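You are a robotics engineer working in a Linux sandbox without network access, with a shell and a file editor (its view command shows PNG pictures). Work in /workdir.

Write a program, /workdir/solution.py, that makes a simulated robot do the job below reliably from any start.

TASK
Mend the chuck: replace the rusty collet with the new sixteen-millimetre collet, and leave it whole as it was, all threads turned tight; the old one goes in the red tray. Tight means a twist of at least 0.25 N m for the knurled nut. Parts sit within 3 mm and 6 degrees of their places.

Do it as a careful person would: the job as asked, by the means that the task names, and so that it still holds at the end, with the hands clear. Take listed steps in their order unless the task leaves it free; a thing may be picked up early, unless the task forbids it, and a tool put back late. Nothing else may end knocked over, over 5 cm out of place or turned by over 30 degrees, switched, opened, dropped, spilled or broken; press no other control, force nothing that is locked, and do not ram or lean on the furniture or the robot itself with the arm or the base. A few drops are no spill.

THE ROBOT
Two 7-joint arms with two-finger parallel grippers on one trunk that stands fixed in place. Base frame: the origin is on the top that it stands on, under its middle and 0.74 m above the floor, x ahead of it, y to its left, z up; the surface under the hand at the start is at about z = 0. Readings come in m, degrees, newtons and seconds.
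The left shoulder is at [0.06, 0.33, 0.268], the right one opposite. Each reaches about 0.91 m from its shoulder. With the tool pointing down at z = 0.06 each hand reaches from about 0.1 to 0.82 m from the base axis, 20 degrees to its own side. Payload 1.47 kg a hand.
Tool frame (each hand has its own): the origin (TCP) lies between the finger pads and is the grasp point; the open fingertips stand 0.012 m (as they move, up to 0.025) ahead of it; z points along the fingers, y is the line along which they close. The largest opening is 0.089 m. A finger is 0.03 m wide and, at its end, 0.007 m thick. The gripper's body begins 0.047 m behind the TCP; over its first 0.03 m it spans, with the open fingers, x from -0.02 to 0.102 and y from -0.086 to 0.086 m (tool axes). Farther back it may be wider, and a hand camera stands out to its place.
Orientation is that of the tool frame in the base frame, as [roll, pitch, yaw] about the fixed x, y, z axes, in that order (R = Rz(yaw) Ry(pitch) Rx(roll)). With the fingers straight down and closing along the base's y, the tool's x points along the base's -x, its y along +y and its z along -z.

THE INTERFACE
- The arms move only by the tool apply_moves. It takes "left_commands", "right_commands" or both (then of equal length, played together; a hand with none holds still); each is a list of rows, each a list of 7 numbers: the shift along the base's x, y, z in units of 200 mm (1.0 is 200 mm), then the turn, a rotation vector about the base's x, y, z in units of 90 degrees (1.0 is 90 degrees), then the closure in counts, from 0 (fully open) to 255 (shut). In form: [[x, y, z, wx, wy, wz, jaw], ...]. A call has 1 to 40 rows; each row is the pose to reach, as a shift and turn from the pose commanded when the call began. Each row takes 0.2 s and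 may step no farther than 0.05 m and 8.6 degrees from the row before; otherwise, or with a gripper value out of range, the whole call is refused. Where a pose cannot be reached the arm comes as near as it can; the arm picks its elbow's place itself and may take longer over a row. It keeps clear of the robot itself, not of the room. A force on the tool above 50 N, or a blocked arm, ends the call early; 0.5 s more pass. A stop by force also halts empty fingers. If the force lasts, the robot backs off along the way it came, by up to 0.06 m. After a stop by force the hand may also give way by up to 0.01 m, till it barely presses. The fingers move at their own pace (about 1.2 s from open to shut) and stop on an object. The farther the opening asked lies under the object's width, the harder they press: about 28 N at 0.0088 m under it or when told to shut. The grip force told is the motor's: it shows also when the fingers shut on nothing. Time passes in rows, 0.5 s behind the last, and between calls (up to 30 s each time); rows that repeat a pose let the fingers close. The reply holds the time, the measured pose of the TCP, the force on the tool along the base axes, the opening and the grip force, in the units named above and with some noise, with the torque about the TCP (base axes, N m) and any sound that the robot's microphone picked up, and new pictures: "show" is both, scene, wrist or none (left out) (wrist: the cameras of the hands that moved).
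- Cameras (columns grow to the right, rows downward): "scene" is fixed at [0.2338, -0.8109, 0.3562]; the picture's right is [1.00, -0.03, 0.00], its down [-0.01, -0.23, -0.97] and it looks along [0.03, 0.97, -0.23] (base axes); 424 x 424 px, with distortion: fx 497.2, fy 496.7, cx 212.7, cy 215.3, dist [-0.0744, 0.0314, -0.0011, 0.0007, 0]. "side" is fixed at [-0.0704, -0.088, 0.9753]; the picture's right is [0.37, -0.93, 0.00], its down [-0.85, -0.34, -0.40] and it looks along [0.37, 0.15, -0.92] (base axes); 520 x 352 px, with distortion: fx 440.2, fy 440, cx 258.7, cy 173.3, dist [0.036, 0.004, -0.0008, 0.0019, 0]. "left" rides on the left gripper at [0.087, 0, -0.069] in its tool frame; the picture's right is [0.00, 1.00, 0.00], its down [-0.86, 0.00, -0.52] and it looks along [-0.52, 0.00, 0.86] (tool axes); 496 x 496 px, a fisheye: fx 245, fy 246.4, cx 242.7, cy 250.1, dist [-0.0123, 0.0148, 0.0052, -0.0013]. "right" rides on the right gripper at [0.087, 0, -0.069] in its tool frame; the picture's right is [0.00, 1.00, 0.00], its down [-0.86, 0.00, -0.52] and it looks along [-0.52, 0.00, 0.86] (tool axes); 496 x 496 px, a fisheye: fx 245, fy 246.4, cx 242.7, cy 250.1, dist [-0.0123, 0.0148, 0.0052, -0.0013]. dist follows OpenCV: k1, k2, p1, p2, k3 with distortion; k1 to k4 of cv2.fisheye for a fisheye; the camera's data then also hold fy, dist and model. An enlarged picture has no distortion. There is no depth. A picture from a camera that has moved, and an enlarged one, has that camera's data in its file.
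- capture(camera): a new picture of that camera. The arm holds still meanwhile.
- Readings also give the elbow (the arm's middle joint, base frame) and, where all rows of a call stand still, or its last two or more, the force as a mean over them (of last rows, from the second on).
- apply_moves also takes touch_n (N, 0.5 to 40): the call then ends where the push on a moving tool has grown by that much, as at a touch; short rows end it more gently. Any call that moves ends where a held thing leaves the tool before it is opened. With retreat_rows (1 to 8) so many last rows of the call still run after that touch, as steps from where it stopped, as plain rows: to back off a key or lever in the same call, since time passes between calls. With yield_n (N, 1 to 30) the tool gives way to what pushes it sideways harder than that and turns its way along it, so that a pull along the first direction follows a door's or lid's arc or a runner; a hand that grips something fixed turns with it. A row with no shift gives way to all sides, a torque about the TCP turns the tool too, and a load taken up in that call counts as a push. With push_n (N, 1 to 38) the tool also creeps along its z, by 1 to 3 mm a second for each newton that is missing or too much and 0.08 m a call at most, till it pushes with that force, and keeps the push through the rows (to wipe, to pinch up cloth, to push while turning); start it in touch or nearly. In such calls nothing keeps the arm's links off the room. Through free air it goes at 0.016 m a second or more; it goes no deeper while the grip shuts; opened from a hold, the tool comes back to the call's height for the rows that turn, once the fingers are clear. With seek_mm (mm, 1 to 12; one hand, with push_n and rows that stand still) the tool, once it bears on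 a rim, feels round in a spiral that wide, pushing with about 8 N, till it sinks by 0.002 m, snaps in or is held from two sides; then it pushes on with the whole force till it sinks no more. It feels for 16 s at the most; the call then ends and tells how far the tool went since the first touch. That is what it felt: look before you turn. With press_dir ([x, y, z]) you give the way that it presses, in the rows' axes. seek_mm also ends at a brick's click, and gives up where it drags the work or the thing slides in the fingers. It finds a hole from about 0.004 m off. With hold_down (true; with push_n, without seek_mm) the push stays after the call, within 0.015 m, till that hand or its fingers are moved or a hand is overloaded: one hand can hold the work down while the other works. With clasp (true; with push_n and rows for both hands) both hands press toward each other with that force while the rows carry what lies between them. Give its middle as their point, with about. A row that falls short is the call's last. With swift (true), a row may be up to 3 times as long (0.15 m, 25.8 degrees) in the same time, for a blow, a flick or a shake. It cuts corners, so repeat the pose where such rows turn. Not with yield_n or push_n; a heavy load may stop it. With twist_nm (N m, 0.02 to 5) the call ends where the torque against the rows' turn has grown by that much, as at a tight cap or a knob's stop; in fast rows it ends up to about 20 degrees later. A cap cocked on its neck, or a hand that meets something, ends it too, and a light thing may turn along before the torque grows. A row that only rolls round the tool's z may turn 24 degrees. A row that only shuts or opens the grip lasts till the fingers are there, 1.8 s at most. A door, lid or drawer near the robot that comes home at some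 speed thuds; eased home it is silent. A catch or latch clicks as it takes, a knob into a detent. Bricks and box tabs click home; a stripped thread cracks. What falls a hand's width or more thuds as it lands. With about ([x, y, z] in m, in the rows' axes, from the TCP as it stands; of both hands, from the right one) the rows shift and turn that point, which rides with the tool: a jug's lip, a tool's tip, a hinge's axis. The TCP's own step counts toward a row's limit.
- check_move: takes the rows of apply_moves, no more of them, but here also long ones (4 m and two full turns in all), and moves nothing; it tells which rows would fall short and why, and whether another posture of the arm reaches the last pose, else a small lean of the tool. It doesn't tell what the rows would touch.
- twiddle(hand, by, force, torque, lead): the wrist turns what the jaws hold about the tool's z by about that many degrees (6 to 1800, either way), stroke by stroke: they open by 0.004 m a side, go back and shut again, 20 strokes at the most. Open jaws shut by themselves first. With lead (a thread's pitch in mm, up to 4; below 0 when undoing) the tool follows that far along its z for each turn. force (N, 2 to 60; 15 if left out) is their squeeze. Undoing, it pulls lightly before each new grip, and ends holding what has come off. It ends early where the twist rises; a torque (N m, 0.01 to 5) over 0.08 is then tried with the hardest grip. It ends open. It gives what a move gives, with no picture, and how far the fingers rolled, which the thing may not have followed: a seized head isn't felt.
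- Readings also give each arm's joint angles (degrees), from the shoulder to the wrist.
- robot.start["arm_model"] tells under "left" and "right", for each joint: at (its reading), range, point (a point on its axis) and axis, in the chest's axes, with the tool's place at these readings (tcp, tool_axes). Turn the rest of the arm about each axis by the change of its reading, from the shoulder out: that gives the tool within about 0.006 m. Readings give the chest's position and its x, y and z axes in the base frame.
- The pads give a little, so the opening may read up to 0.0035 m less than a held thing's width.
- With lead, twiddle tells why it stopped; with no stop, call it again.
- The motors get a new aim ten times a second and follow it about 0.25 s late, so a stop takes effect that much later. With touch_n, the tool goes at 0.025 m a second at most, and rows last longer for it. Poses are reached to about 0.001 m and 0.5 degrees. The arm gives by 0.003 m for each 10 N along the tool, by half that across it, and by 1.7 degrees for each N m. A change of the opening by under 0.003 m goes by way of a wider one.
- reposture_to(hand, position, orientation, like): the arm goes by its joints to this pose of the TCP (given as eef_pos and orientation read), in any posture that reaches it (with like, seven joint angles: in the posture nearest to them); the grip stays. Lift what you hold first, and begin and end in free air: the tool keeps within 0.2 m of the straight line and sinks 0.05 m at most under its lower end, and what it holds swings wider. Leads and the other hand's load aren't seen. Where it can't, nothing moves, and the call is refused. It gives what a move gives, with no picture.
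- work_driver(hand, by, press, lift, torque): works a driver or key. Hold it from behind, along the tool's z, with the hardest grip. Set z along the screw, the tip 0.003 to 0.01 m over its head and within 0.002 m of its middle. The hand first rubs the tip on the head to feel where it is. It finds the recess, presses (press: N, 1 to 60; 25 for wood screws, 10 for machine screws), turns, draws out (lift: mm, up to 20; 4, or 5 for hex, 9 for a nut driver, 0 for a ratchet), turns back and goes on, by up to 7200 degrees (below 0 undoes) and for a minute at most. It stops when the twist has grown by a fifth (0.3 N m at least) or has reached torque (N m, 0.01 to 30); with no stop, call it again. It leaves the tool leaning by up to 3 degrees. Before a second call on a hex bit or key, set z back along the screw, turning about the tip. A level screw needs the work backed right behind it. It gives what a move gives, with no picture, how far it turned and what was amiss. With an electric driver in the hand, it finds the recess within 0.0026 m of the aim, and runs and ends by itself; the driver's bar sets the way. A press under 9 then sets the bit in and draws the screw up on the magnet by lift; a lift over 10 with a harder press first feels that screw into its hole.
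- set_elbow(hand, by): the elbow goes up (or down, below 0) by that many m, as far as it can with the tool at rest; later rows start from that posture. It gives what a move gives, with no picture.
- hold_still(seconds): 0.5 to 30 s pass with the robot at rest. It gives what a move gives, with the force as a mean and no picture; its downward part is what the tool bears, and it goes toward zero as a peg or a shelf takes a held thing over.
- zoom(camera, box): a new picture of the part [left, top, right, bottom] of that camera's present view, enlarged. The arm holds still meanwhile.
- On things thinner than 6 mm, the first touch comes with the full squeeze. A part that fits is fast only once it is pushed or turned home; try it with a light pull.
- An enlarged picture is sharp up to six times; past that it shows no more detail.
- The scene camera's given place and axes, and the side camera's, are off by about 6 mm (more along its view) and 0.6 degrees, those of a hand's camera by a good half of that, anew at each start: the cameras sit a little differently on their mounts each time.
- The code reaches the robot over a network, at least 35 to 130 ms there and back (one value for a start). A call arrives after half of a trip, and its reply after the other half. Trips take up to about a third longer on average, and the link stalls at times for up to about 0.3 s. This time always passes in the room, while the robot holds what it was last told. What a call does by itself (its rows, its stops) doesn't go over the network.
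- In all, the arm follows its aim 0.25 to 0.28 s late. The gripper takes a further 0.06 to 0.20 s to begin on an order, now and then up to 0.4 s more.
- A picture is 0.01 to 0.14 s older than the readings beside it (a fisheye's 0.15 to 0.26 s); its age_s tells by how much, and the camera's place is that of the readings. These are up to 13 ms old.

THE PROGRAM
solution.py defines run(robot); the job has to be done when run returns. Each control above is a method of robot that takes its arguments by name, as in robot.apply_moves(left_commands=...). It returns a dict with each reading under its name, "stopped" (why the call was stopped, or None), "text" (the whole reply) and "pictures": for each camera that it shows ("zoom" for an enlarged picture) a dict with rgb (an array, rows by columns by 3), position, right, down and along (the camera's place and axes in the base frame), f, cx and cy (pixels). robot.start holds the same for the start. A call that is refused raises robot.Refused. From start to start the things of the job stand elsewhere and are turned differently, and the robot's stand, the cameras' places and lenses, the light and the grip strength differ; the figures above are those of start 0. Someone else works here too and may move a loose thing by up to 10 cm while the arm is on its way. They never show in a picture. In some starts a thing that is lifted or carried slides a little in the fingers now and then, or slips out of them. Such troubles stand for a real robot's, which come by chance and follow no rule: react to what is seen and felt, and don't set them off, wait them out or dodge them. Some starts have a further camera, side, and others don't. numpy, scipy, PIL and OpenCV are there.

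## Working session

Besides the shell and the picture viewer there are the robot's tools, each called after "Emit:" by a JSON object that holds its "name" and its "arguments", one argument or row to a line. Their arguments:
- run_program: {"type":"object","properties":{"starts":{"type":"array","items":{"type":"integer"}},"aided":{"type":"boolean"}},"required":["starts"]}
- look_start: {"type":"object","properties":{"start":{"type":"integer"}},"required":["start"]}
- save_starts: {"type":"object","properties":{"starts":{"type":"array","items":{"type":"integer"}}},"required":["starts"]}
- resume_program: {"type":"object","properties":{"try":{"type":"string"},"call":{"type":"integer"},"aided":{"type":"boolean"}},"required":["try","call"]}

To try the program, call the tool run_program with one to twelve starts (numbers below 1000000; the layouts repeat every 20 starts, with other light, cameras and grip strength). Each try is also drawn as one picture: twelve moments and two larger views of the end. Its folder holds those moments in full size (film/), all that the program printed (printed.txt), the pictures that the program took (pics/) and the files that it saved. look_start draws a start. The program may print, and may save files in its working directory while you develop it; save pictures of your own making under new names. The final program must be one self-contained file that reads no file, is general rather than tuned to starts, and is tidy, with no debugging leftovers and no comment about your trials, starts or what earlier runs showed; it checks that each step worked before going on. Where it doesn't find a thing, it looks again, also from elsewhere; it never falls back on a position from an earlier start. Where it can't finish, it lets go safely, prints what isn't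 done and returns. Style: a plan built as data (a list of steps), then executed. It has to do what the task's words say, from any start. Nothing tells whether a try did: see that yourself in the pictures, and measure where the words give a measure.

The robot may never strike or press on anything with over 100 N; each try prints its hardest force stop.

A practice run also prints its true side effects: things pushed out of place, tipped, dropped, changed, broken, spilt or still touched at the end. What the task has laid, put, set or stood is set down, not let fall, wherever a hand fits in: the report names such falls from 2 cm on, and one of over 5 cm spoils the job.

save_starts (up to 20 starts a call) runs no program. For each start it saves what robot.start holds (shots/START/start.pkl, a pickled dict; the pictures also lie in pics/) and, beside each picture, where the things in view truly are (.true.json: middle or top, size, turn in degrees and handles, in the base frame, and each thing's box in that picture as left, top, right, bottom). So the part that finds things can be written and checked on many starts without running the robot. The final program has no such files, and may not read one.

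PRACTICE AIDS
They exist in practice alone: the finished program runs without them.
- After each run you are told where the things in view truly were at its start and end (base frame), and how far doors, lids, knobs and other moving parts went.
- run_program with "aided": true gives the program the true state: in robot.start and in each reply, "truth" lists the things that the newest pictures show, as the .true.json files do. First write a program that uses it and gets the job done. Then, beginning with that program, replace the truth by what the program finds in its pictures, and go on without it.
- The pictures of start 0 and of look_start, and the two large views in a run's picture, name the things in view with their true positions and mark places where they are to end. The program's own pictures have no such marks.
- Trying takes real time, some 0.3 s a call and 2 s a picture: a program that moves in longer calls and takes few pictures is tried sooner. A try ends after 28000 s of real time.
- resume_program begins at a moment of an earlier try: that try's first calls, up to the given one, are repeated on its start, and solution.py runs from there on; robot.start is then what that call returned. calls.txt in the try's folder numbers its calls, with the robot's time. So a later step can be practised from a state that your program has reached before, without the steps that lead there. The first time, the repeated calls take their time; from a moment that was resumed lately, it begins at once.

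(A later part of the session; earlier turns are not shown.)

```bash
cd /workdir && cat src/c_view.py src/d_find.py
```

```text
# ---------------------------------------------------------------- pictures of the parts

Part = namedtuple("Part", (
    "name",
    "profile",       # (radius, height over its middle) from the foot up
    "holes",         # radius of the hole in its foot and in its top
    "sharp",         # which of the corners from hole to hole show as edges even inside the outline
    "slits",
    "waist",         # height over its middle where it is gripped
    "lying",         # tilt of its axis when it lies on its side
    "sure"))         # score from which a fit in a picture is trusted
NUT = Part("nut", ((0.025, -0.0135), (0.025, 0.007), (0.0211, 0.0136)), (0.02, 0.0108),
           sharp=(0, 1, 4), slits=0, waist=-0.003, lying=90, sure=0.5)
NEW_COLLET = Part("new collet", ((0.011, -0.0205), (0.012, -0.0199), (0.01615, 0.0154), (0.01285, 0.0205)),
                  (0.008, 0.008), sharp=(0, 2, 3, 4, 5), slits=6, waist=0.0154, lying=83, sure=0.8)
OLD_COLLET = NEW_COLLET._replace(name="rusty collet", sure=0.7)

# Where a part is: its middle, its axis from foot to top, and how well a picture bears that out.
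Place = namedtuple("Place", "middle axis score", defaults=(UP, 1.0))

LEVEL, NO_TURN = np.eye(3)[:2], np.zeros((0, 3))     # directions and pivots for a fit


def extent(part, cosine):
    """How far a part reaches from its middle in a direction that has this cosine with its axis."""
    return max(radius * np.sqrt(max(1 - cosine ** 2, 0)) + height * cosine for radius, height in part.profile)


def span(part, cosine=0.0):
    return extent(part, cosine) + extent(part, -cosine)


def resting(part, point, axis=UP):
    """The place of a part that rests on a level surface at this point."""
    return Place(point + extent(part, -axis[2]) * UP, axis)


def resting_axes(part):
    return [UP, -UP] + [tilted(part.lying, heading) for heading in range(0, 360, 15)]


class View:
    """A picture of a hand camera, plain (fisheye) or enlarged (no distortion)."""

    def __init__(self, picture, shift=0.0):
        self.picture = picture
        self.position = np.array(picture["position"]) + shift
        self.axes = np.array([picture[name] for name in ("right", "down", "along")])
        self.tone = np.log(picture["rgb"].astype(np.float32) + 12)
        self.matchers = None

    def project(self, points):
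        picture = self.picture
        x, y, z = np.moveaxis((points - self.position) @ self.axes.T, -1, 0)
        if picture.get("model") == "fisheye":
            off_axis = np.hypot(x, y) + 1e-9
            angle = np.arctan2(off_axis, z)
            scale = angle * np.polyval([*picture["dist"][::-1], 1], np.minimum(angle, 1.3) ** 2) / off_axis
        else:
            scale = 1 / np.maximum(z, 1e-3)
        return np.stack([picture["f"] * scale * x + picture["cx"],
                         picture.get("fy", picture["f"]) * scale * y + picture["cy"]], -1)

    def sample(self, image, points):
        """What an image laid over the picture holds at a table of points; 0 outside."""
        return cv2.remap(image, self.project(points).astype(np.float32), None, cv2.INTER_LINEAR)

    def pixels_per_metre(self, point):
        return np.linalg.norm(self.project(point + 0.001 * self.axes[0]) - self.project(point)) / 0.001

    def in_line(self, point, z):
        """The point at height z on the line of sight through another."""
        return self.position + (point - self.position) * (z - self.position[2]) / (point[2] - self.position[2])

    def sight_frame(self, point):
        """Two steps across the line of sight to a point, and a longer one along it."""
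        sight = (point - self.position) / np.linalg.norm(point - self.position)
        return np.vstack([spokes(sight, 4)[:2], 4 * sight])


def spokes(axis, count):
    """Unit vectors spread evenly round an axis."""
    first = np.cross(axis, [0.6, 0.48, 0.64])
    first /= np.linalg.norm(first)
    angles = np.arange(count) * 2 * np.pi / count
    return np.outer(np.cos(angles), first) + np.outer(np.sin(angles), np.cross(axis, first))


def corners_of(part):
    """A part's profile from the hole in its foot round to the hole in its top."""
    return np.array([(part.holes[0], part.profile[0][1]), *part.profile, (part.holes[1], part.profile[-1][1])])


def edges_of(part, middle, axis, eye):
    """Points on a part's outline and sharp edges as seen from the eye, and the edges' directions."""
    out, corners = spokes(axis, 48), corners_of(part)
    rings = [middle + radius * out + height * axis for radius, height in corners]
    hidden = np.zeros(len(out), bool)
    points, directions, facing = [], [], [hidden]
    for low, high, (dr, dh) in zip(rings, rings[1:], np.diff(corners, axis=0)):
        facing.append(np.sum((dh * out - dr * axis) * (eye - low), axis=1) > 0)
        for limb in np.flatnonzero(facing[-1] != np.roll(facing[-1], 1)):
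            for height in np.arange(0.002, dh, 0.0025):
                points.append(low[limb] + height / dh * (high[limb] - low[limb]))
                directions.append((high[limb] - low[limb]) / np.hypot(dr, dh))
    for number, (ring, below, above) in enumerate(zip(rings, facing, facing[1:] + [hidden])):
        shown = below | above if number in part.sharp else below ^ above
        points.extend(ring[shown])
        directions.extend(np.cross(axis, out[shown]))
    return np.array(points), np.array(directions)


def slits_of(part, middle, axis, eye, turns):
    """Points along a collet's slits for so many turns about its axis, and which of them show."""
    out = spokes(axis, part.slits * turns).reshape(part.slits, turns, 3)
    corners, points, shown = corners_of(part)[2:], [], []
    for (radius, height), (dr, dh), shares in zip(corners, np.diff(corners, axis=0),
                                                  ((0.35, 0.55, 0.75, 0.92), (0.25, 0.75), (0.25, 0.75))):
        for share in shares:
            points.append(middle + (radius + share * dr) * out + (height + share * dh) * axis)
            sight = (eye - points[-1]) / np.linalg.norm(eye - middle)
            shown.append(np.sum((dh * out - dr * axis) * sight, axis=-1) > 0.1 * np.hypot(dr, dh))
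    return np.vstack(points), np.vstack(shown)


class Matcher:
    """Rates how well a part's edges and slits lie on those in an enlarged picture."""

    def __init__(self, view, near, blur):
        self.view, picture = view, view.picture
        self.pinhole = np.array([[picture["f"], 0, picture["cx"]],
                                 [0, picture.get("fy", picture["f"]), picture["cy"]], [0, 0, 1]]) @ view.axes
        scale = view.pixels_per_metre(near)
        sigma = np.clip(blur * scale, 1.0, 12.0)
        smooth = cv2.GaussianBlur(view.tone, (0, 0), sigma)
        dx, dy = (cv2.Sobel(smooth, -1, *order, scale=sigma / 8) for order in ((1, 0), (0, 1)))
        xx, yy, xy = (np.einsum("ijk,ijk->ij", a, b) for a, b in ((dx, dx), (dy, dy), (dx, dy)))
        self.edges = np.dstack([yy - xx, -2 * xy]) / (np.sqrt(xx + yy) + 0.03)[..., None] ** 2
        grey = cv2.GaussianBlur(view.tone.mean(2), (0, 0), max(0.7, 0.00015 * scale))
        disc = cv2.getStructuringElement(cv2.MORPH_ELLIPSE, (2 * int(min(0.0008 * scale, 12)) + 3,) * 2)
        dark = cv2.morphologyEx(grey, cv2.MORPH_BLACKHAT, disc)
        self.slits = cv2.GaussianBlur(dark ** 2 / (dark ** 2 + 0.07 ** 2), (0, 0), sigma) * max(1.0, blur / 0.0004)
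        self.turns = int(0.01 / max(blur, 0.0003))

    def sample(self, image, points, shifts):
        """What an image holds at some points, in one row for each shift of them."""
        seen, moved = (np.float32(self.pinhole @ vectors.T) for vectors in (points - self.view.position, shifts))
        u, v, depth = moved[:, :, None] + seen[:, None]
        return cv2.remap(image, u / depth, v / depth, cv2.INTER_LINEAR).reshape(len(shifts), -1)

    def rate_edges(self, points, directions, shifts):
        along = self.view.project(points + 0.001 * directions) - self.view.project(points)
        twice = 2 * np.arctan2(along[:, 1], along[:, 0])
        weights = np.float32(np.c_[np.cos(twice), np.sin(twice)]).ravel() / len(points)
        return self.sample(self.edges, points, shifts) @ weights

    def rate_slits(self, points, shown, shifts):
        """How much better the best turn of the slits matches dark lines than the others do."""
        weights = (np.nonzero(shown)[1][:, None] == np.arange(self.turns)) / np.maximum(shown.sum(0), 12)
        by_turn = self.sample(self.slits, points[shown], shifts) @ np.float32(weights)
        return by_turn.max(1) - np.median(by_turn, axis=1)

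    def rate(self, part, middle, axis, shifts):
        scores = self.rate_edges(*edges_of(part, middle, axis, self.view.position), shifts)
        if part.slits:
            points, shown = slits_of(part, middle, axis, self.view.position, self.turns)
            if shown.any():
                scores += self.rate_slits(points, shown, shifts)
        return scores


def lattice(directions, step, count):
    """Shifts of up to count steps either way along each of the directions."""
    return step * np.array(list(product(range(-count, count + 1), repeat=len(directions)))) @ directions


def best_places(matcher, part, guesses, shifts):
    """Each guess moved by the shift that suits it best; the best of them first."""
    places = []
    for middle, axis, _ in guesses:
        scores = matcher.rate(part, middle, axis, shifts)
        places.append(Place(middle + shifts[scores.argmax()], axis, float(scores.max())))
    return sorted(places, key=lambda place: -place.score)


def fit_part(view, part, guesses, reach, free=LEVEL, pivots=NO_TURN):
    """The place that suits a part best, moving the guesses along the free directions and about the pivots."""
    view.matchers = view.matchers or [Matcher(view, guesses[0].middle, blur) for blur in (0.0008, 0.0004, 0.0002)]
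    rough, fine, finest = view.matchers
    fits = []
    for fit in best_places(rough, part, guesses, lattice(free, 0.0012, int(np.ceil(reach / 0.0012))))[:3]:
        for matcher, step, turn in ((rough, 0.0008, 6), (rough, 0.0005, 4), (fine, 0.0004, 2), (finest, 0.00017, 1)):
            axes = Rotation.from_rotvec(lattice(pivots, turn, 1), degrees=True).apply(fit.axis)
            fit = best_places(matcher, part, [fit._replace(axis=axis) for axis in axes], lattice(free, step, 2))[0]
        fits.append(fit)
    return max(fits, key=lambda fit: fit.score)


def fit_freely(view, part, guess, pivots=None):
    """A fit near a guess with its distance from the camera and its tilt (about the pivots) measured too."""
    pivots = spokes(guess.axis, 4)[:2] if pivots is None else pivots
    return fit_part(view, part, [guess], 0.002, view.sight_frame(guess.middle), pivots)


def fit_resting(view, part, point, floors, reach):
    """The fit of a part that shows near a point and rests, one way or another, on one of these levels."""
    guesses = [Place(view.in_line(point, floor + extent(part, -axis[2])), axis)
               for floor in floors for axis in resting_axes(part)]
    return fit_part(view, part, guesses, reach, LEVEL, UP[None])


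def bore_of(view, fit):
    """The bore, in millimetres, in the upper end of a collet that stands."""
    matcher, out = Matcher(view, fit.middle, 0.0003), spokes(fit.axis, 48)
    top = fit.middle + extent(NEW_COLLET, 1) * fit.axis * np.sign(fit.axis[2])
    shifts = lattice(spokes(fit.axis, 4)[:2], 0.0003, 1)
    return max(range(4, 21, 2), key=lambda bore: matcher.rate_edges(
        top + bore / 2000 * out, np.cross(fit.axis, out), shifts).max())


def is_rusty(view, fit, white):
    """Whether the collet fitted in this picture is brown, rather than bright or the tray's red."""
    core = fit.middle + 0.012 * spokes(fit.axis, 24) + np.linspace(-0.018, 0.018, 5)[:, None, None] * fit.axis
    upper = core[core[..., 2] > fit.middle[2] + 0.005]
    red, green, _ = np.median(view.sample(view.tone, upper[None])[0], axis=0) - white
    return 0.12 < red - green < 0.6


# ---------------------------------------------------------------- the table from above

CELL = 0.002
GRID = np.stack(np.meshgrid(np.arange(-0.1, 0.76, CELL), np.arange(-0.7, 0.7, CELL), [0.0], indexing="ij"), -1)[:, :, 0]

Placed = namedtuple("Placed", "point yaw")

LEAFLET_HALF, LEAFLET_TOP, LEAFLET_SLOPE = (0.21, 0.097), 0.265, 0.53
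LEAFLET_PRINT = (     # a height on the sheet, and where along it there is blue and bare paper
    (0.03, (-0.145, -0.065, 0.055, 0.155), (-0.195, -0.01, 0.025, 0.19)),
    (0.05, (-0.135, -0.05, 0.057, 0.155), (-0.19, -0.005, 0.025, 0.19)),
    (0.093, (0.07, 0.105, 0.14), (-0.17, -0.03, 0.02, 0.19)),
    (0.125, (), (-0.15, -0.05, 0.06, 0.15)),
    (0.17, (-0.17, -0.09), (0.07,)))
TRAY_HALF, TRAY_TOP = (0.07, 0.055), 0.032


def ramp(values, low, high):
    return np.clip((values - low) / (high - low), 0, 1)


def ring_mean(plan, inner, outer):
    """For each cell, the mean over a ring round it."""
    ticks = np.arange(-round(outer / CELL), round(outer / CELL) + 1) * CELL
    radius = np.hypot(*np.meshgrid(ticks, ticks))
    kernel = ((radius >= inner) & (radius <= outer)).astype(np.float32)
    return cv2.filter2D(plan, -1, kernel / kernel.sum(), borderType=cv2.BORDER_CONSTANT)


def peaks(plan, least, spacing=0.03):
    """The places of a plan's maxima, the highest first."""
    tops = (plan == ndimage.maximum_filter(plan, int(2 * spacing / CELL))) & (plan > least)
    return list(GRID[tops][np.argsort(-plan[tops])])


def box_corners(placed, half, heights):
    return np.array([placed.point + a * half[0] * unit(placed.yaw) + b * half[1] * unit(placed.yaw + 90) + z * UP
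                     for a in (-1, 1) for b in (-1, 1) for z in heights])


def post_corners(point, radius, top):
    return np.vstack([level(point, z) + radius * spokes(UP, 12) for z in (0, top)])


def leaflet_corners(leaflet):
    depths = ((-LEAFLET_HALF[1], 0), (LEAFLET_HALF[1], 0), (LEAFLET_SLOPE * LEAFLET_TOP - LEAFLET_HALF[1], LEAFLET_TOP))
    return np.array([leaflet.point + side * LEAFLET_HALF[0] * unit(leaflet.yaw) + depth * unit(leaflet.yaw + 90) + z * UP
                     for side in (-1, 1) for depth, z in depths])


class Overview(View):
    """A whole fisheye picture, with its colours measured against the table's."""

    def __init__(self, picture, shift=0.0, white=None):
        super().__init__(picture, shift)
        rows, columns = np.indices(self.tone.shape[:2])
        self.open = ((np.hypot(columns - picture["cx"], rows - picture["cy"]) < 255) & (rows < 350)).astype(np.float32)
        self.white = np.median(self.tone[100:300, 130:360], axis=(0, 1)) if white is None else white
        red, green, blue = np.moveaxis(cv2.GaussianBlur(self.tone - self.white, (0, 0), 0.8), -1, 0)
        self.blue = ramp(blue - red, 0.2, 0.35) * ramp(-red, 0.1, 0.3)
        self.red = ramp(red - green, 0.5, 0.7) * ramp(blue - green, -0.25, -0.15)
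        self.rust = ramp(red - green, 0.15, 0.3) * ramp(green - blue, 0.0, 0.08)
        self.black = ramp(-np.maximum(red, blue), 0.35, 0.7)
        grey = (red + green + blue) / 3
        steep = np.hypot(*(cv2.Sobel(grey, -1, *order, scale=1 / 8) for order in ((1, 0), (0, 1))))
        self.taken = np.maximum.reduce([cv2.morphologyEx(ramp(steep, 0.015, 0.04), cv2.MORPH_CLOSE, np.ones((5, 5))),
                                        ramp(np.hypot(red - green, green - blue), 0.05, 0.09), self.black])

    def hide(self, corners, margin=3):
        """Leave out the part of the picture that a convex body fills."""
        lines = np.linspace(corners[:, None], corners[None], 5).reshape(-1, 3)
        outline = cv2.convexHull(np.clip(self.project(lines), -2000, 2000).astype(np.int32))
        cv2.fillConvexPoly(self.open, outline, 0)
        cv2.polylines(self.open, [outline], True, 0, 2 * margin)


def plan_of(views, quality, z, unseen=0.0):
    """A quality of the pictures as it would lie on the level z, averaged over the views."""
    seen = sum(view.sample(view.open, GRID + z * UP) for view in views)
    total = sum(view.sample(view.open * getattr(view, quality), GRID + z * UP) for view in views)
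    return np.where(seen > 0.5, total / np.maximum(seen, 0.5), np.float32(unseen))


def find_leaflet(views):
    """The leaflet's easel, by the blue drawings on its sheet."""
    margin, marks = 70, []
    for z, blue, bare in LEAFLET_PRINT:
        plan = cv2.GaussianBlur(cv2.dilate(plan_of(views, "blue", z), np.ones((3, 3))), (0, 0), 2)
        plan = np.pad(plan[::2, ::2], margin)
        depth = LEAFLET_SLOPE * z - LEAFLET_HALF[1] + 0.003
        marks += [(plan, along, depth, weight) for weight, row in ((1, blue), (-1, bare)) for along in row]
    best, found = 0.4 * sum(weight > 0 for *_, weight in marks), None
    places = GRID[::2, ::2]
    for yaw in range(-180, 180, 3):
        score = 0
        for plan, along, depth, weight in marks:
            i, j, _ = np.rint((along * unit(yaw) + depth * unit(yaw + 90)) / (2 * CELL)).astype(int) + margin
            score = score + weight * plan[i:i + places.shape[0], j:j + places.shape[1]]
        if score.max() > best:
            best, found = score.max(), Placed(places.reshape(-1, 3)[score.argmax()], yaw)
    return found


def find_chuck(views):
    """Places where a black nut stands over a blue plate, the likeliest first."""
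    return peaks(ring_mean(plan_of(views, "blue", 0.012), 0.04, 0.056)
                 * ring_mean(plan_of(views, "black", 0.088), 0.0, 0.024), 0.15)


def find_tray(views):
    """The red tray, from the view that shows it whole and most nearly from above."""
    found = []
    for view in views:
        labels, count = ndimage.label(plan_of([view], "red", TRAY_TOP * 0.6) > 0.5)
        for label in np.flatnonzero(np.bincount(labels.ravel())[1:] > 0.005 / CELL ** 2) + 1:
            middle, size, yaw = cv2.minAreaRect(GRID[labels == label][:, :2].astype(np.float32))
            misfit = np.abs(np.sort(size)[::-1] - np.multiply(TRAY_HALF, 2)).sum()
            if misfit < 0.05:
                found.append((misfit, Placed(level(middle), yaw if size[0] > size[1] else yaw + 90)))
    return min(found, key=lambda entry: entry[0])[1] if found else None


def find_blobs(views, quality, z, radius, near):
    """Places where a patch of some quality stands out from what is round it; clear ones near a point first."""
    around = ring_mean(plan_of(views, "taken", z, unseen=0.5), 2 * radius, 3.2 * radius)
    clearness = ring_mean(plan_of(views, quality, z), 0.0, radius) * (1 - 0.8 * around)
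    return peaks(clearness / (1 + (np.linalg.norm(GRID - level(near), axis=-1) / 0.4) ** 2), 0.15)


def find_changes(before, view):
    """Places where a thing as small as a part has come or gone between two pictures from one pose."""
    def detail(picture):
        plan = picture.sample(picture.tone, GRID + 0.015 * UP)
        return cv2.GaussianBlur(plan, (0, 0), 1) - cv2.GaussianBlur(plan, (0, 0), 15)

    old, new, square = detail(before), detail(view), np.ones((3, 3))
    changed = ramp(np.maximum(new - cv2.dilate(old, square), cv2.erode(old, square) - new).max(2), 0.03, 0.1)
    return peaks(ring_mean(changed, 0.0, 0.018) - 1.5 * ring_mean(changed, 0.04, 0.06), 0.15)
```

```bash
cd /workdir && cat src/e_bench.py
```

```text
# ---------------------------------------------------------------- what stands in the way

NUT_HOME, NUT_LOOSE, COLLET_HOME = 0.083, 0.087, 0.0715         # heights of their middles on the chuck
SOCKET_RIM, COLLET_TOP, NUT_TOP = 0.0755, 0.092, 0.101
PLATE_RADIUS, PLATE_TOP, TRAY_FLOOR, CLUTTER_TOP = 0.078, 0.01, 0.004, 0.05
FLANGE_POST, SPINDLE_RADIUS = (0.042, 0.042), 0.026             # a post is a radius and a top
MAST_POSTS = (((0.0, 0.0), 0.045, 0.1), ((0.05, 0.0), 0.035, 0.11), ((-0.01, 0.0), 0.03, 1.0))
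OWN_COLUMN, OTHER_COLUMN = (0.068, 0.35), (0.11, 0.7)
FENCE = ((0, 0.58), (90, 0.48), (135, 0.21), (180, 0.0), (270, 0.55), (315, 0.57))     # bearing and distance


def prism_distance(aside, above):
    """The distance from an upright prism, given how far a point is beside it and over it."""
    return np.hypot(np.maximum(aside, 0), np.maximum(above, 0)) + np.minimum(np.maximum(aside, above), 0)


def beside_box(points, placed, half):
    along, across = ((points - placed.point) @ unit(placed.yaw + turn) for turn in (0, 90))
    return prism_distance(np.abs(along) - half[0], np.abs(across) - half[1])


def signed_distance(taken):
    return CELL * (ndimage.distance_transform_edt(~taken) - ndimage.distance_transform_edt(taken))


def cells_near(point, radius):
    return np.linalg.norm(GRID - level(point), axis=-1) < radius


def read_plan(plan, points):
    return ndimage.map_coordinates(plan, ((points - GRID[0, 0])[:, :2] / CELL).T, order=1, mode="nearest")


class Bench:
    """Where the things on the table were last seen."""

    def __init__(self, arms):
        self.arms = arms
        self.chuck = self.leaflet = self.tray = None
        self.taken = np.full(GRID.shape[:2], 0.5, np.float32)    # 0 bare table, 1 not, 0.5 never seen
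        self.clutter = np.ones(GRID.shape[:2])                   # distance from things of unknown shape

    def on_chuck(self, point):
        return apart(point, self.chuck) < SPINDLE_RADIUS and point[2] > 0.06

    def in_tray(self, point):
        return beside_box(point, self.tray, TRAY_HALF) < -0.004 and point[2] < TRAY_TOP

    def floor(self, points):
        """The highest of the levels under some points."""
        if (apart(points.T, self.chuck) < PLATE_RADIUS + 0.008).any():
            return PLATE_TOP
        return TRAY_FLOOR if (beside_box(points, self.tray, TRAY_HALF) < 0).any() else 0.0

    def remember(self, view):
        """Note where a picture shows bare table, and hide the big known things in it."""
        for point, radius, top in [*MAST_POSTS, *((arm.base, *OWN_COLUMN) for arm in self.arms)]:
            view.hide(post_corners(point, radius, min(top, 0.3)))
        if self.leaflet:
            view.hide(leaflet_corners(self.leaflet), 5)
        seen = view.sample(view.open, GRID + 0.02 * UP) > 0.99
        self.taken[seen] = view.sample(view.taken, GRID + 0.02 * UP)[seen]

    def mind_clutter(self, except_at):
        """Count what is not bare table as low clutter, but for the known things and the part at a point."""
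        taken = cv2.morphologyEx(np.uint8(self.taken > 0.6), cv2.MORPH_OPEN, np.ones((5, 5))) > 0
        taken &= ~cells_near(self.chuck, 0.09) & ~cells_near(except_at, 0.038)
        self.clutter = signed_distance(taken & (beside_box(GRID, self.tray, TRAY_HALF) > 0.02))

    def clearance(self, arm, centres, radii, spindle_top):
        """How far some balls on an arm stay from what they must not touch, and from what they should not."""
        posts = [*MAST_POSTS, (self.chuck, *FLANGE_POST), (self.chuck, SPINDLE_RADIUS, spindle_top),
                 *((other.base, *(OWN_COLUMN if other is arm else OTHER_COLUMN)) for other in self.arms)]
        heights = centres[:, 2]
        fixed = [prism_distance(apart(centres.T, point) - radius, heights - top) for point, radius, top in posts]
        walls = np.abs(beside_box(centres, self.tray, TRAY_HALF) + 0.002) - 0.002
        loose = prism_distance(walls, heights - TRAY_TOP)
        if self.leaflet:
            depth = (centres - self.leaflet.point) @ unit(self.leaflet.yaw + 90) + LEAFLET_HALF[1]
            before = (LEAFLET_SLOPE * heights - depth) / np.hypot(1, LEAFLET_SLOPE)
            whole = prism_distance(beside_box(centres, self.leaflet, LEAFLET_HALF), heights - LEAFLET_TOP)
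            loose = np.minimum(loose, np.maximum(whole, before) - 0.008)
        brushed = loose + 0.014 * (heights < 0.045)      # fingertips may brush what gives way
        clutter = prism_distance(read_plan(self.clutter, centres), heights - CLUTTER_TOP)
        return (np.min([*fixed, brushed], axis=0) - radii).min(), (np.minimum(loose, clutter) - radii).min()

    def bare_spots(self):
        """Points before the robot with bare table all round, the roomy ones near the chuck first."""
        points = np.array(list(product(np.arange(0.14, 0.55, 0.02), np.arange(-0.36, 0.37, 0.02), [0.0])))
        room = np.minimum.reduce([
            np.minimum(read_plan(signed_distance(ndimage.median_filter(self.taken, 7) > 0.4), points), 0.085),
            apart(points.T, self.chuck) - PLATE_RADIUS,
            beside_box(points, self.tray, TRAY_HALF),
            beside_box(points, self.leaflet, LEAFLET_HALF) if self.leaflet else np.ones(len(points))])
        order = np.argsort(0.25 * apart(points.T, self.chuck) - room)
        return points[order[room[order] > 0.05]]


# ---------------------------------------------------------------- how to hold a part

FINGER_TIP, FINGER_HALF, PAD = 0.0245, 0.015, 0.0153     # ahead of and beside the TCP
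LEANS = range(-63, 36, 7)
TIPPING_LEANS = (28, -63)


class Hold(namedtuple("Hold", "part offset slant")):
    """How a part sits between the fingers: its middle and its axis in the tool frame."""

    @classmethod
    def on(cls, part, axis, pose):
        """The hold on a part's waist; the pads turn its axis along them or across them."""
        slant = pose.axes().T @ axis
        slant = slant * ([0, 1, 0] if abs(slant[1]) > 0.7 else [1, 0, 1])
        slant /= np.linalg.norm(slant)
        return cls(part, np.array([0, 0, PAD]) - part.waist * slant * [1, 0, 1], slant)

    def gap(self):
        return span(self.part, self.slant[1])

    def opening(self):
        return self.gap() + 0.018

    def place(self, pose):
        return Place(pose.point + pose.axes() @ self.offset, pose.axes() @ self.slant)

    def pose(self, like, middle):
        """The pose, turned like another, that has the part's middle at a point."""
        return like._replace(point=middle - like.axes() @ self.offset)

    def kept_over(self, floor, like, middle):
        """This hold, shifted if need be so that the fingertips stay over a floor."""
        up = like.axes()[2]
        tips = self.pose(like, middle).point[2] - FINGER_TIP * abs(up[2]) - FINGER_HALF * abs(up[0])
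        return self._replace(offset=self.offset - max(floor + 0.0012 - tips, 0) * up)


# One way of holding a part at a place, with the level that the fingertips must stay over.
Stance = namedtuple("Stance", "merit pose hold place floor")
Move = namedtuple("Move", "merit arm grip goal")


class Planner:
    """Chooses arms, grips and places to set a part down."""

    def __init__(self, bench):
        self.bench = bench
        self.failed = []         # poses of grips that did not take

    def room(self, arm, pose, opening, spindle_top=NUT_TOP):
        """A measure of the free room round a grip and its way in, or None if there is none."""
        wrist = pose.point + pose.axes() @ HAND_BALLS[-1, :3]
        if any(wrist @ unit(way) > max(limit, pose.point @ unit(way) + 0.02) for way, limit in FENCE):
            return None          # walls may stand beyond the fence
        firm, soft = self.bench.clearance(arm, *arm.balls(pose, opening), spindle_top)
        firm_back, soft_back = self.bench.clearance(arm, *arm.balls(pose.backed(), WIDEST), spindle_top)
        if firm < -0.003 or firm_back < 0.004:
            return None
        return min(firm, firm_back, 0.02) + min(soft, soft_back, 0.015)

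    def reaches(self, arm, pose):
        return arm.posture(pose) is not None and arm.posture(pose.backed()) is not None

    def stances(self, arm, part, place, slant=None):
        """The ways of holding a part at a place that keep clear of things, the best first."""
        middle, axis = place.middle, place.axis
        outward, reach, on_chuck = arm.outward(middle), apart(middle, arm.base), self.bench.on_chuck(middle)
        support = SOCKET_RIM if on_chuck and part.slits else middle[2] - extent(part, -axis[2])
        headings = outward + np.arange(-135, 136, 15) if abs(axis[2]) > 0.9 else bearing(axis) + np.arange(0, 360, 90)
        stances = []
        for heading, lean in product(headings, LEANS if reach < 0.7 else ()):
            pose = Pose(middle, heading, lean)
            plain, across = Hold.on(part, axis, pose), pose.axes()[:, 1]
            if 0.45 < abs(axis @ across) < 0.95 or (slant is not None and angle_between(plain.slant, slant) > 4):
                continue
            floor = max(support, self.bench.floor(middle + np.outer((-0.5, 0.5), across) * plain.opening()))
            hold = plain.kept_over(floor, pose, middle)
            pose = hold.pose(pose, middle)
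            room = self.room(arm, pose, hold.opening(), 0.0 if on_chuck else NUT_TOP)
            if room is not None:
                strain = (4e-5 * abs(wrap(heading - outward)) + 4e-4 * abs(lean) + 0.1 * max(reach - 0.5, 0)
                          + 0.5 * np.linalg.norm(hold.offset - plain.offset) + 0.006 * abs(hold.slant[1]))
                doubt = sum(0.02 for old in self.failed if apart(old.point, pose.point) < 0.025
                            and abs(wrap(2 * (old.heading - heading))) < 50)
                stances.append(Stance(room - strain - doubt, pose, hold, place, floor))
        return sorted(stances, key=lambda stance: -stance.merit)

    def best_stance(self, arm, part, places, slant=None):
        stances = [stance for place in places for stance in self.stances(arm, part, place, slant)]
        stances.sort(key=lambda stance: -stance.merit)
        return next((stance for stance in stances if self.reaches(arm, stance.pose)), None)

    def best_move(self, arm, part, start, goals):
        """The best grip from which one arm can set a part down at one of the goals, or None."""
        grips = self.stances(arm, part, start)
        puts = [stance for goal in goals for stance in self.stances(arm, part, goal)] if grips else []
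        pairs = [(grip, put) for grip, put in product(grips, puts) if grip.hold.slant @ put.hold.slant > 0.9975]
        reached = {}
        for pair in sorted(pairs, key=lambda pair: -pair[0].merit - pair[1].merit):
            for stance in pair:
                if id(stance) not in reached:
                    reached[id(stance)] = self.reaches(arm, stance.pose)
            if all(reached[id(stance)] for stance in pair):
                grip, put = pair
                hold = grip.hold.kept_over(put.floor, put.pose, put.place.middle)
                grip = grip._replace(hold=hold, pose=hold.pose(grip.pose, start.middle))
                return Move((grip.merit + put.merit) / 2, arm, grip, put.place)
        return None

    def spare_places(self, arm, part, axes):
        """A few places on bare table that are easy for an arm."""
        points = []
        for point in self.bench.bare_spots():
            if (apart(point, arm.base) < 0.54 and all(apart(point, other.base) > 0.26 for other in self.bench.arms)
                    and all(apart(point, other) > 0.05 for other in points)):
                points.append(point)
        return [resting(part, point, axis) for point in points[:3] for axis in axes]

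    def tipping_place(self):
        """A point on bare table, and a heading, where some arm has room to tip a part over."""
        options = []
        for rank, point in enumerate(self.bench.bare_spots()[:150]):
            for arm, turn in product(self.bench.arms, (-90, -70, 70, 90)):
                if 0.39 < apart(point, arm.base) < 0.58:
                    poses = [Pose(level(point, 0.03), arm.outward(point) + turn, lean) for lean in TIPPING_LEANS]
                    rooms = [self.room(arm, pose, 0.07) for pose in poses]
                    if None not in rooms:
                        options.append((min(rooms) - 5e-5 * rank, arm, poses))
        for _, arm, poses in sorted(options, key=lambda option: -option[0]):
            if all(self.reaches(arm, pose) for pose in poses):
                return level(poses[0].point), poses[0].heading
        raise Trouble("there is no room to turn a part over")

    def next_move(self, part, start, goals, arm_at_work):
        """The move to a goal or, if that is awkward, a move over the table that leads towards one."""
        def best(ends, bonus):
            moves = filter(None, (self.best_move(arm, part, start, ends) for arm in self.bench.arms if ends))
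            return [move._replace(merit=move.merit + bonus + 0.004 * (move.arm is arm_at_work)) for move in moves]

        tilt = angle_between(start.axis, UP)
        moves = best([goal for goal in goals if abs(angle_between(goal.axis, UP) - tilt) < 40], 0.03)
        if not any(move.merit > 0.04 for move in moves):
            point, heading = self.tipping_place()
            lying = [resting(part, point, tilted(part.lying, heading + turn)) for turn in (0, 180)]
            upright, inverted = [resting(part, point)], [resting(part, point, -UP)]
            nearer, same = ([], upright) if tilt < 40 else (upright, lying) if tilt < 140 else (lying, inverted)
            moves += best(nearer, 0.025) + best(same, 0.0)
        if not moves:
            raise Trouble(f"no hand gets at the {part.name}")
        return max(moves, key=lambda move: move.merit)
```

```bash
cd /workdir && sed -n 1,330p src/f_job.py
```

```text
# ---------------------------------------------------------------- the job

PITCH, STROKE, TIGHT = 0.0015, 270, 0.38     # of the thread; one turn of the wrist; N m aimed for
LIFT = 0.04                                  # of a held part, from and over its place
PATIENCE = 1500                              # seconds after which a failed step is not tried again
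LOOKOUTS = ({"left": 15, "right": 30}, {"left": 55, "right": 0}, {"left": 0, "right": 60})
NUT_HOLD = Hold.on(NUT, UP, Pose(None, 0, 0))


class Eye:
    """The camera on one hand."""

    def __init__(self, arm):
        self.arm = arm
        self.lens = View(arm.link.reply["pictures"][arm.side])
        self.lens_from = arm.read("eef_pos"), arm.axes()
        self.error = np.zeros(3)     # of its mounting, in the tool frame
        self.chuck = None            # where the chuck is by this arm's readings
        self.first = None            # its first overview

    def overview(self):
        arm = self.arm
        picture = arm.link.call("capture", camera=arm.side)["pictures"][arm.side]
        view = Overview(picture, arm.axes() @ self.error, self.first and self.first.white)
        self.first = self.first or view
        for side in (-1, 1):
            finger = [(x, side * (arm.gap() / 2 + y), z) for x in (-0.016, 0.016)
                      for y, z in ((0, 0.025), (0.012, 0.025), (0, -0.04), (0.03, -0.04))]
            view.hide(arm.read("eef_pos") + np.array(finger) @ arm.axes().T)
        return view

    def close_up(self, point, size=0.1):
        """An enlarged picture of a square this wide round a point."""
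        arm, (origin, axes) = self.arm, self.lens_from
        point = origin + axes @ arm.axes().T @ (point - arm.read("eef_pos"))
        side = len(self.lens.tone)
        half = np.clip(self.lens.pixels_per_metre(point) * size / 2, side / 12, side / 3)
        middle = np.clip(self.lens.project(point), half, side - 1 - half)
        box = [int(v) for v in (*(middle - half), *(middle + half))]
        return View(arm.link.call("zoom", camera=arm.side, box=box)["pictures"]["zoom"], arm.axes() @ self.error)

    def is_collet(self, view, collet, fit):
        """Whether a fitted collet has the colour and the bore of this one."""
        return (is_rusty(view, fit, self.first.white) == (collet is OLD_COLLET)
                and (abs(fit.axis[2]) < 0.8 or bore_of(view, fit) == 16))


class Job:
    """The steps of the repair and the checks on them."""

    def __init__(self, robot):
        self.link = Link(robot)
        self.arms = self.right, self.left = Arm(self.link, "right"), Arm(self.link, "left")
        self.eyes = {arm: Eye(arm) for arm in self.arms}
        self.bench = Bench(self.arms)
        self.planner = Planner(self.bench)
        self.arm = self.right        # the one at work
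        self.hold = None             # on the part in its fingers
        self.seen = {}               # where each part was last seen or left
        self.misled = {part: [] for part in (NUT, OLD_COLLET, NEW_COLLET)}       # where it was not after all

    @property
    def eye(self):
        return self.eyes[self.arm]

    def at_chuck(self, height):
        return Place(level(self.bench.chuck, height))

    def is_upright_on_chuck(self, place, slack):
        return apart(place.middle, self.bench.chuck) < slack and angle_between(place.axis, UP) < 7

    # ------------------------------------------------------------ getting about

    def lookout(self, arm, inward, reach=0.33):
        """A pose high over the table, swung so far from straight ahead towards the other arm."""
        return Pose(arm.base + reach * unit(inward * arm.sign) + 0.42 * UP, inward * arm.sign, 0.0)

    def travel(self, goal, arm=None):
        """Go to a pose over the table by the lowest way that is clear."""
        arm = arm or self.arm
        arm.centre_elbow()
        start, hold = arm.pose(), self.hold if arm is self.arm else None
        spindle_top = NUT_TOP if not hold else COLLET_TOP if hold.part is NUT else SOCKET_RIM
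        if not hold:
            arm.opening = WIDEST
        for height in (0.0, 0.115, 0.15, 0.18, 0.22, 0.28, 0.35)[int(apart(start.point, goal.point) > 0.04):]:
            stations = start.at(max(start.point[2], height)), goal.at(max(goal.point[2], height))
            way = arm.between(*stations, 0.02)
            balls = [arm.balls(pose, hold.gap() if hold else WIDEST) for pose in way]
            balls += [([hold.place(pose).middle], [0.022]) for pose in way if hold]
            if min(self.bench.clearance(arm, *map(np.concatenate, zip(*balls)), spindle_top)) > 0.003:
                break
        arm.move(*stations, goal, stride=0.025 if hold else 0.04)

    def take_over(self, arm, points):
        """Let an arm work at these points, with the other one parked out of its way."""
        other = self.left if arm is self.right else self.right
        park = max(self.lookout(other, 10), self.lookout(other, 0, 0.43),
                   key=lambda park: min(0.22, *(apart(park.point, point) for point in points)))
        if np.linalg.norm(other.pose().point - park.point) > 0.04:
            self.travel(park, other)
        self.arm = arm
        if self.eye.chuck is not None:
            self.bench.chuck = self.eye.chuck

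    def turning_arm(self):
        """Put an arm to work that can turn the nut through whole strokes."""
        point = level(self.bench.chuck, NUT_TOP)
        for arm in sorted(self.arms, key=lambda arm: (apart(point, arm.base) > 0.48, arm is not self.arm)):
            if all(self.planner.reaches(arm, Pose(point, arm.outward(point) + way * STROKE / 2, 0)) for way in (-1, 1)):
                self.take_over(arm, [point])
                return arm
        raise Trouble("no hand can turn the nut")

    # ------------------------------------------------------------ looking

    def measure(self, part, point, reach):
        """The best fit of a part near a point in the working hand's camera; a wrong collet scores nothing."""
        view, on_chuck = self.eye.close_up(point, 0.06 + 2 * reach), self.bench.on_chuck(point)
        if on_chuck:
            home = self.at_chuck(NUT_HOME if part is NUT else COLLET_HOME).middle
            axes = [UP, -UP] + [tilted(tilt, heading) for tilt in (15, 35, 85) for heading in range(0, 360, 45)]
            guesses = [Place(home + rise * UP, axis) for rise in (0, 0.006, 0.013, 0.021) for axis in axes]
            fit = fit_freely(view, part, fit_part(view, part, guesses, 0.01))
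        else:
            fit = fit_resting(view, part, point, {self.bench.floor(point[None]), 0.0}, reach)
            if 0.7 < fit.score / part.sure < 1.2:
                propped = fit_freely(view, part, fit_freely(view, part, fit))
                fit = propped if propped.score > fit.score + 0.25 * part.sure else fit
        note("see", part.name, fit, view, point, reach)
        if part.slits and not self.eye.is_collet(view, part, fit):
            note("wrong kind")
            return fit._replace(score=0.0)
        if part.slits and on_chuck and fit.middle[2] < COLLET_HOME + 0.003 and self.is_upright_on_chuck(fit, 0.008):
            return Place(home, UP, fit.score)        # the socket centres a collet that is this deep in it
        return fit

    def recognise(self, part, point):
        """The place of a part if the working hand's camera clearly shows it near a point, else None."""
        fit = self.measure(part, point, 0.018)
        if fit.score < part.sure:
            return None
        self.seen[part] = fit.middle
        return fit

    def look_on_chuck(self, part):
        """The place of a part if it is on the chuck, else None."""
        arm, middle = self.arm, self.at_chuck(NUT_HOME).middle
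        if apart(arm.pose().point, middle) < 0.01 and abs(arm.pose().lean) < 2:
            heading = arm.pose().heading
        else:
            heading = self.turning_arm().outward(middle)
        self.travel(Pose(level(self.bench.chuck, 0.147), heading, 0))
        return self.recognise(part, middle)

    def likely_points(self, part):
        """Points on the table where a part may be, judged from where the working hand is."""
        view, bench, near, first = self.eye.overview(), self.bench, self.seen.get(part), self.eye.first
        bench.tray = find_tray([view]) or bench.tray
        bench.remember(view)
        view.hide(post_corners(bench.chuck, 0.03, NUT_TOP))
        view.taken *= 1 - cv2.dilate(np.maximum(view.blue, view.red), np.ones((7, 7)))
        quality = {NUT: "black", OLD_COLLET: "rust", NEW_COLLET: "taken"}[part]
        blobs = find_blobs([view], quality, 0.018, span(part) / 2, bench.chuck if near is None else near)[:5]
        changes = find_changes(first, view)[:6] if np.linalg.norm(first.position - view.position) < 0.015 else []
        note("points", np.array(changes)[:, :2].tolist() if changes else None)
        tried = [self.seen[other] for other in self.seen if other is not part and not bench.on_chuck(self.seen[other])]
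        for point in ([] if near is None or bench.on_chuck(near) else [near]) + blobs[:1] + changes + blobs[1:]:
            if all(apart(point, other) > 0.012 for other in tried):
                tried.append(point)
                yield level(point, 0.018)

    def sightings(self, part):
        """Fits of a part, first on the chuck if it may be there and then all over the table."""
        near = self.seen.get(part, self.bench.chuck)
        if part in self.seen and apart(near, self.bench.chuck) < 0.07:
            yield self.look_on_chuck(part)
        arms = sorted(self.arms, key=lambda arm: apart(near, arm.base) - 0.15 * (arm is self.arm))
        for swings, arm in product(LOOKOUTS, arms):
            pose = self.lookout(arm, swings[arm.side])
            self.take_over(arm, [pose.point])
            self.travel(pose)
            for point in self.likely_points(part):
                yield self.measure(part, point, 0.024)

    def find(self, part):
        """The place of a part: the first sure one, else the likeliest that a closer look has not ruled out."""
        best = Place(None, UP, 0.8 * part.sure)
        for fit in filter(None, self.sightings(part)):
            misled = sum(apart(fit.middle, point) < 0.015 for point in self.misled[part])
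            if fit.score * 0.9 ** misled > best.score:
                best = fit._replace(score=fit.score * 0.9 ** misled)
            if best.score > part.sure:
                break
        if best.middle is None:
            raise Trouble(f"the {part.name} is nowhere to be seen")
        self.seen[part] = best.middle
        return best

    def look_in_hand(self):
        """Measure how the held part sits now, for it may have slid or swung between the pads."""
        hold, axes, tcp = self.hold, self.arm.axes(), self.arm.read("eef_pos")
        part, place = hold.part, hold.place(self.arm.pose())
        view, waist = self.eye.close_up(place.middle, 0.09), place.middle + part.waist * place.axis
        swings = Rotation.from_rotvec(np.outer(range(-90, 91, 6), axes[:, 1]), degrees=True).apply(place.axis)
        guesses = [Place(waist - part.waist * axis, axis) for axis in swings]
        moved = fit_part(view, part, guesses, 0.012, axes.T[::2], axes.T[1:2])
        moved, kept = (fit_part(view, part, [guess], 0.001, axes.T) for guess in (moved, place))
        fit = moved if moved.score > 1.12 * kept.score else kept
        note("in hand", part.name, fit, view, place.middle, place.axis, round(kept.score, 2), round(moved.score, 2))
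        if fit.score > part.sure:
            self.hold = Hold(part, axes.T @ (fit.middle - tcp), axes.T @ fit.axis)

    def tray_has_moved(self):
        tray = find_tray([self.eye.overview()])
        note("tray", self.bench.tray, tray)
        if tray and apart(tray.point, self.bench.tray.point) > 0.025:
            self.bench.tray = tray
            return True
        return False

    # ------------------------------------------------------------ holding

    def holds(self):
        return self.hold and abs(self.arm.gap() - self.hold.gap()) < 0.004

    def close(self, hold):
        gap = self.arm.set_fingers(0.0)
        note("gap", gap, self.arm.read("gripper_force"), self.arm.read("ft_force"))
        if abs(gap - hold.gap()) > 0.004:
            raise Trouble(f"the fingers closed to {gap:.3f} m, not on the {hold.part.name}")

    def reach_for(self, pose, hold):
        """Bring the fingers round a part, giving up at an early touch."""
        arm = self.arm
        arm.opening = hold.opening()
        arm.move(pose.backed())
        if not arm.feel(pose.point - arm.pose().point, 4):
            arm.settle(pose)
        elif np.linalg.norm(pose.point - arm.pose().point) > 0.009:
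            raise Trouble("the fingers met something on the way in")

    def pick(self, pose, hold):
        """Grip a part and lift it gently."""
        self.planner.failed.append(pose)
        self.reach_for(pose, hold)
        self.close(hold)
        self.planner.failed.pop()
        self.hold = hold._replace(offset=hold.offset + [1, 0, 1] * ((pose.point - self.arm.pose().point) @ pose.axes()))
        if self.arm.feel(0.012 * UP, 12):
            raise Trouble(f"the {hold.part.name} does not come along")

    def carry(self, goals):
        """Take the held part to over one of the goals; gives the pose that sets it down there, and the goal."""
        arm, part = self.arm, self.hold.part
        arm.move(arm.pose().shifted((LIFT - 0.012) * UP), stride=0.02)
        for _ in range(4):
            slant = self.hold.slant
            stance = self.planner.best_stance(arm, part, goals(), slant)
            if not stance:
                raise Trouble(f"the {part.name} cannot be set down as it is held")
            goal = stance.place
            self.take_over(arm, [goal.middle])
            self.travel(self.hold.pose(stance.pose, goal.middle).shifted(LIFT * UP))
            if not self.holds():
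                raise Trouble(f"the {part.name} has left the fingers")
            self.look_in_hand()
            if angle_between(slant, self.hold.slant) < 6 and not (self.bench.in_tray(goal.middle) and self.tray_has_moved()):
                askew = np.cross(self.hold.slant, stance.hold.slant)[1]
                return self.hold.pose(stance.pose._replace(lean=stance.pose.lean - np.degrees(askew)), goal.middle), goal
        raise Trouble(f"the {part.name} does not keep still in the fingers")

    def put(self, goals):
        """Set the held part down at one of the goals, and tell which."""
        arm, part = self.arm, self.hold.part
        pose, goal = self.carry(goals)
        arm.move(pose.shifted(LIFT * UP), stride=0.02)
        touched = any(arm.feel(pose.point + z * UP - arm.pose().point, 4) for z in (0.012, -0.008, -0.04))
        note("lower", arm.pose().point - pose.point, arm.pose().lean, arm.read("ft_force"))
        self.bench.taken[cells_near(goal.middle, 0.025)] = 1
        if not self.holds():
            raise Trouble(f"the {part.name} has left the fingers")
        if not touched or arm.pose().point[2] > pose.point[2] + 0.011:
            raise Trouble(f"the {part.name} did not come to rest where it should")
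        self.release()
        return goal

    def release(self):
        arm = self.arm
        if self.hold:
            self.seen[self.hold.part] = self.hold.place(arm.pose()).middle
        self.hold = None
        arm.set_fingers(min(arm.gap() + 0.018, WIDEST))
        arm.move(arm.pose().backed(), stride=0.02)

    def bring(self, part, place, goals):
        """Take a part to one of the goals, standing it up or handing it over on the table if need be."""
        for _ in range(8):
            self.bench.mind_clutter(place.middle)
            _, arm, grip, goal = self.planner.next_move(part, place, goals(), self.arm)
            final = any(np.array_equal(goal.middle, end.middle) for end in goals())
            note("move", arm.side, grip.pose, goal, final)
            self.take_over(arm, [place.middle, goal.middle])
            self.travel(grip.pose.backed())
            planned, place = place, self.recognise(part, place.middle)
            if not place:
                self.misled[part].append(planned.middle)
                self.planner.failed.append(grip.pose)
                raise Trouble(f"the {part.name} is no longer where it was")
            if apart(place.middle, planned.middle) < 0.012 and angle_between(place.axis, planned.axis) < 12:
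                turn = wrap(bearing(place.axis) - bearing(planned.axis)) if abs(place.axis[2]) < 0.9 else 0
                pose = grip.pose._replace(heading=grip.pose.heading + turn)
                hold = grip.hold.kept_over(grip.floor, pose, place.middle)
                self.pick(hold.pose(pose, place.middle), hold)
                place = self.put(goals if final else lambda: [goal])
                if final:
                    return
        raise Trouble(f"the {part.name} does not stay as it is put")

    def set_aside(self):
        """Set the held part down on bare table, upright if it can be."""
        arm, (part, _, slant) = self.arm, self.hold
        self.bench.mind_clutter(self.bench.chuck)
        for axes in ([UP], resting_axes(part)[1::3]):
            stance = self.planner.best_stance(arm, part, self.planner.spare_places(arm, part, axes), slant)
            if stance:
                return self.put(lambda: [stance.place])
        raise Trouble(f"there is no room for the {part.name}")
```

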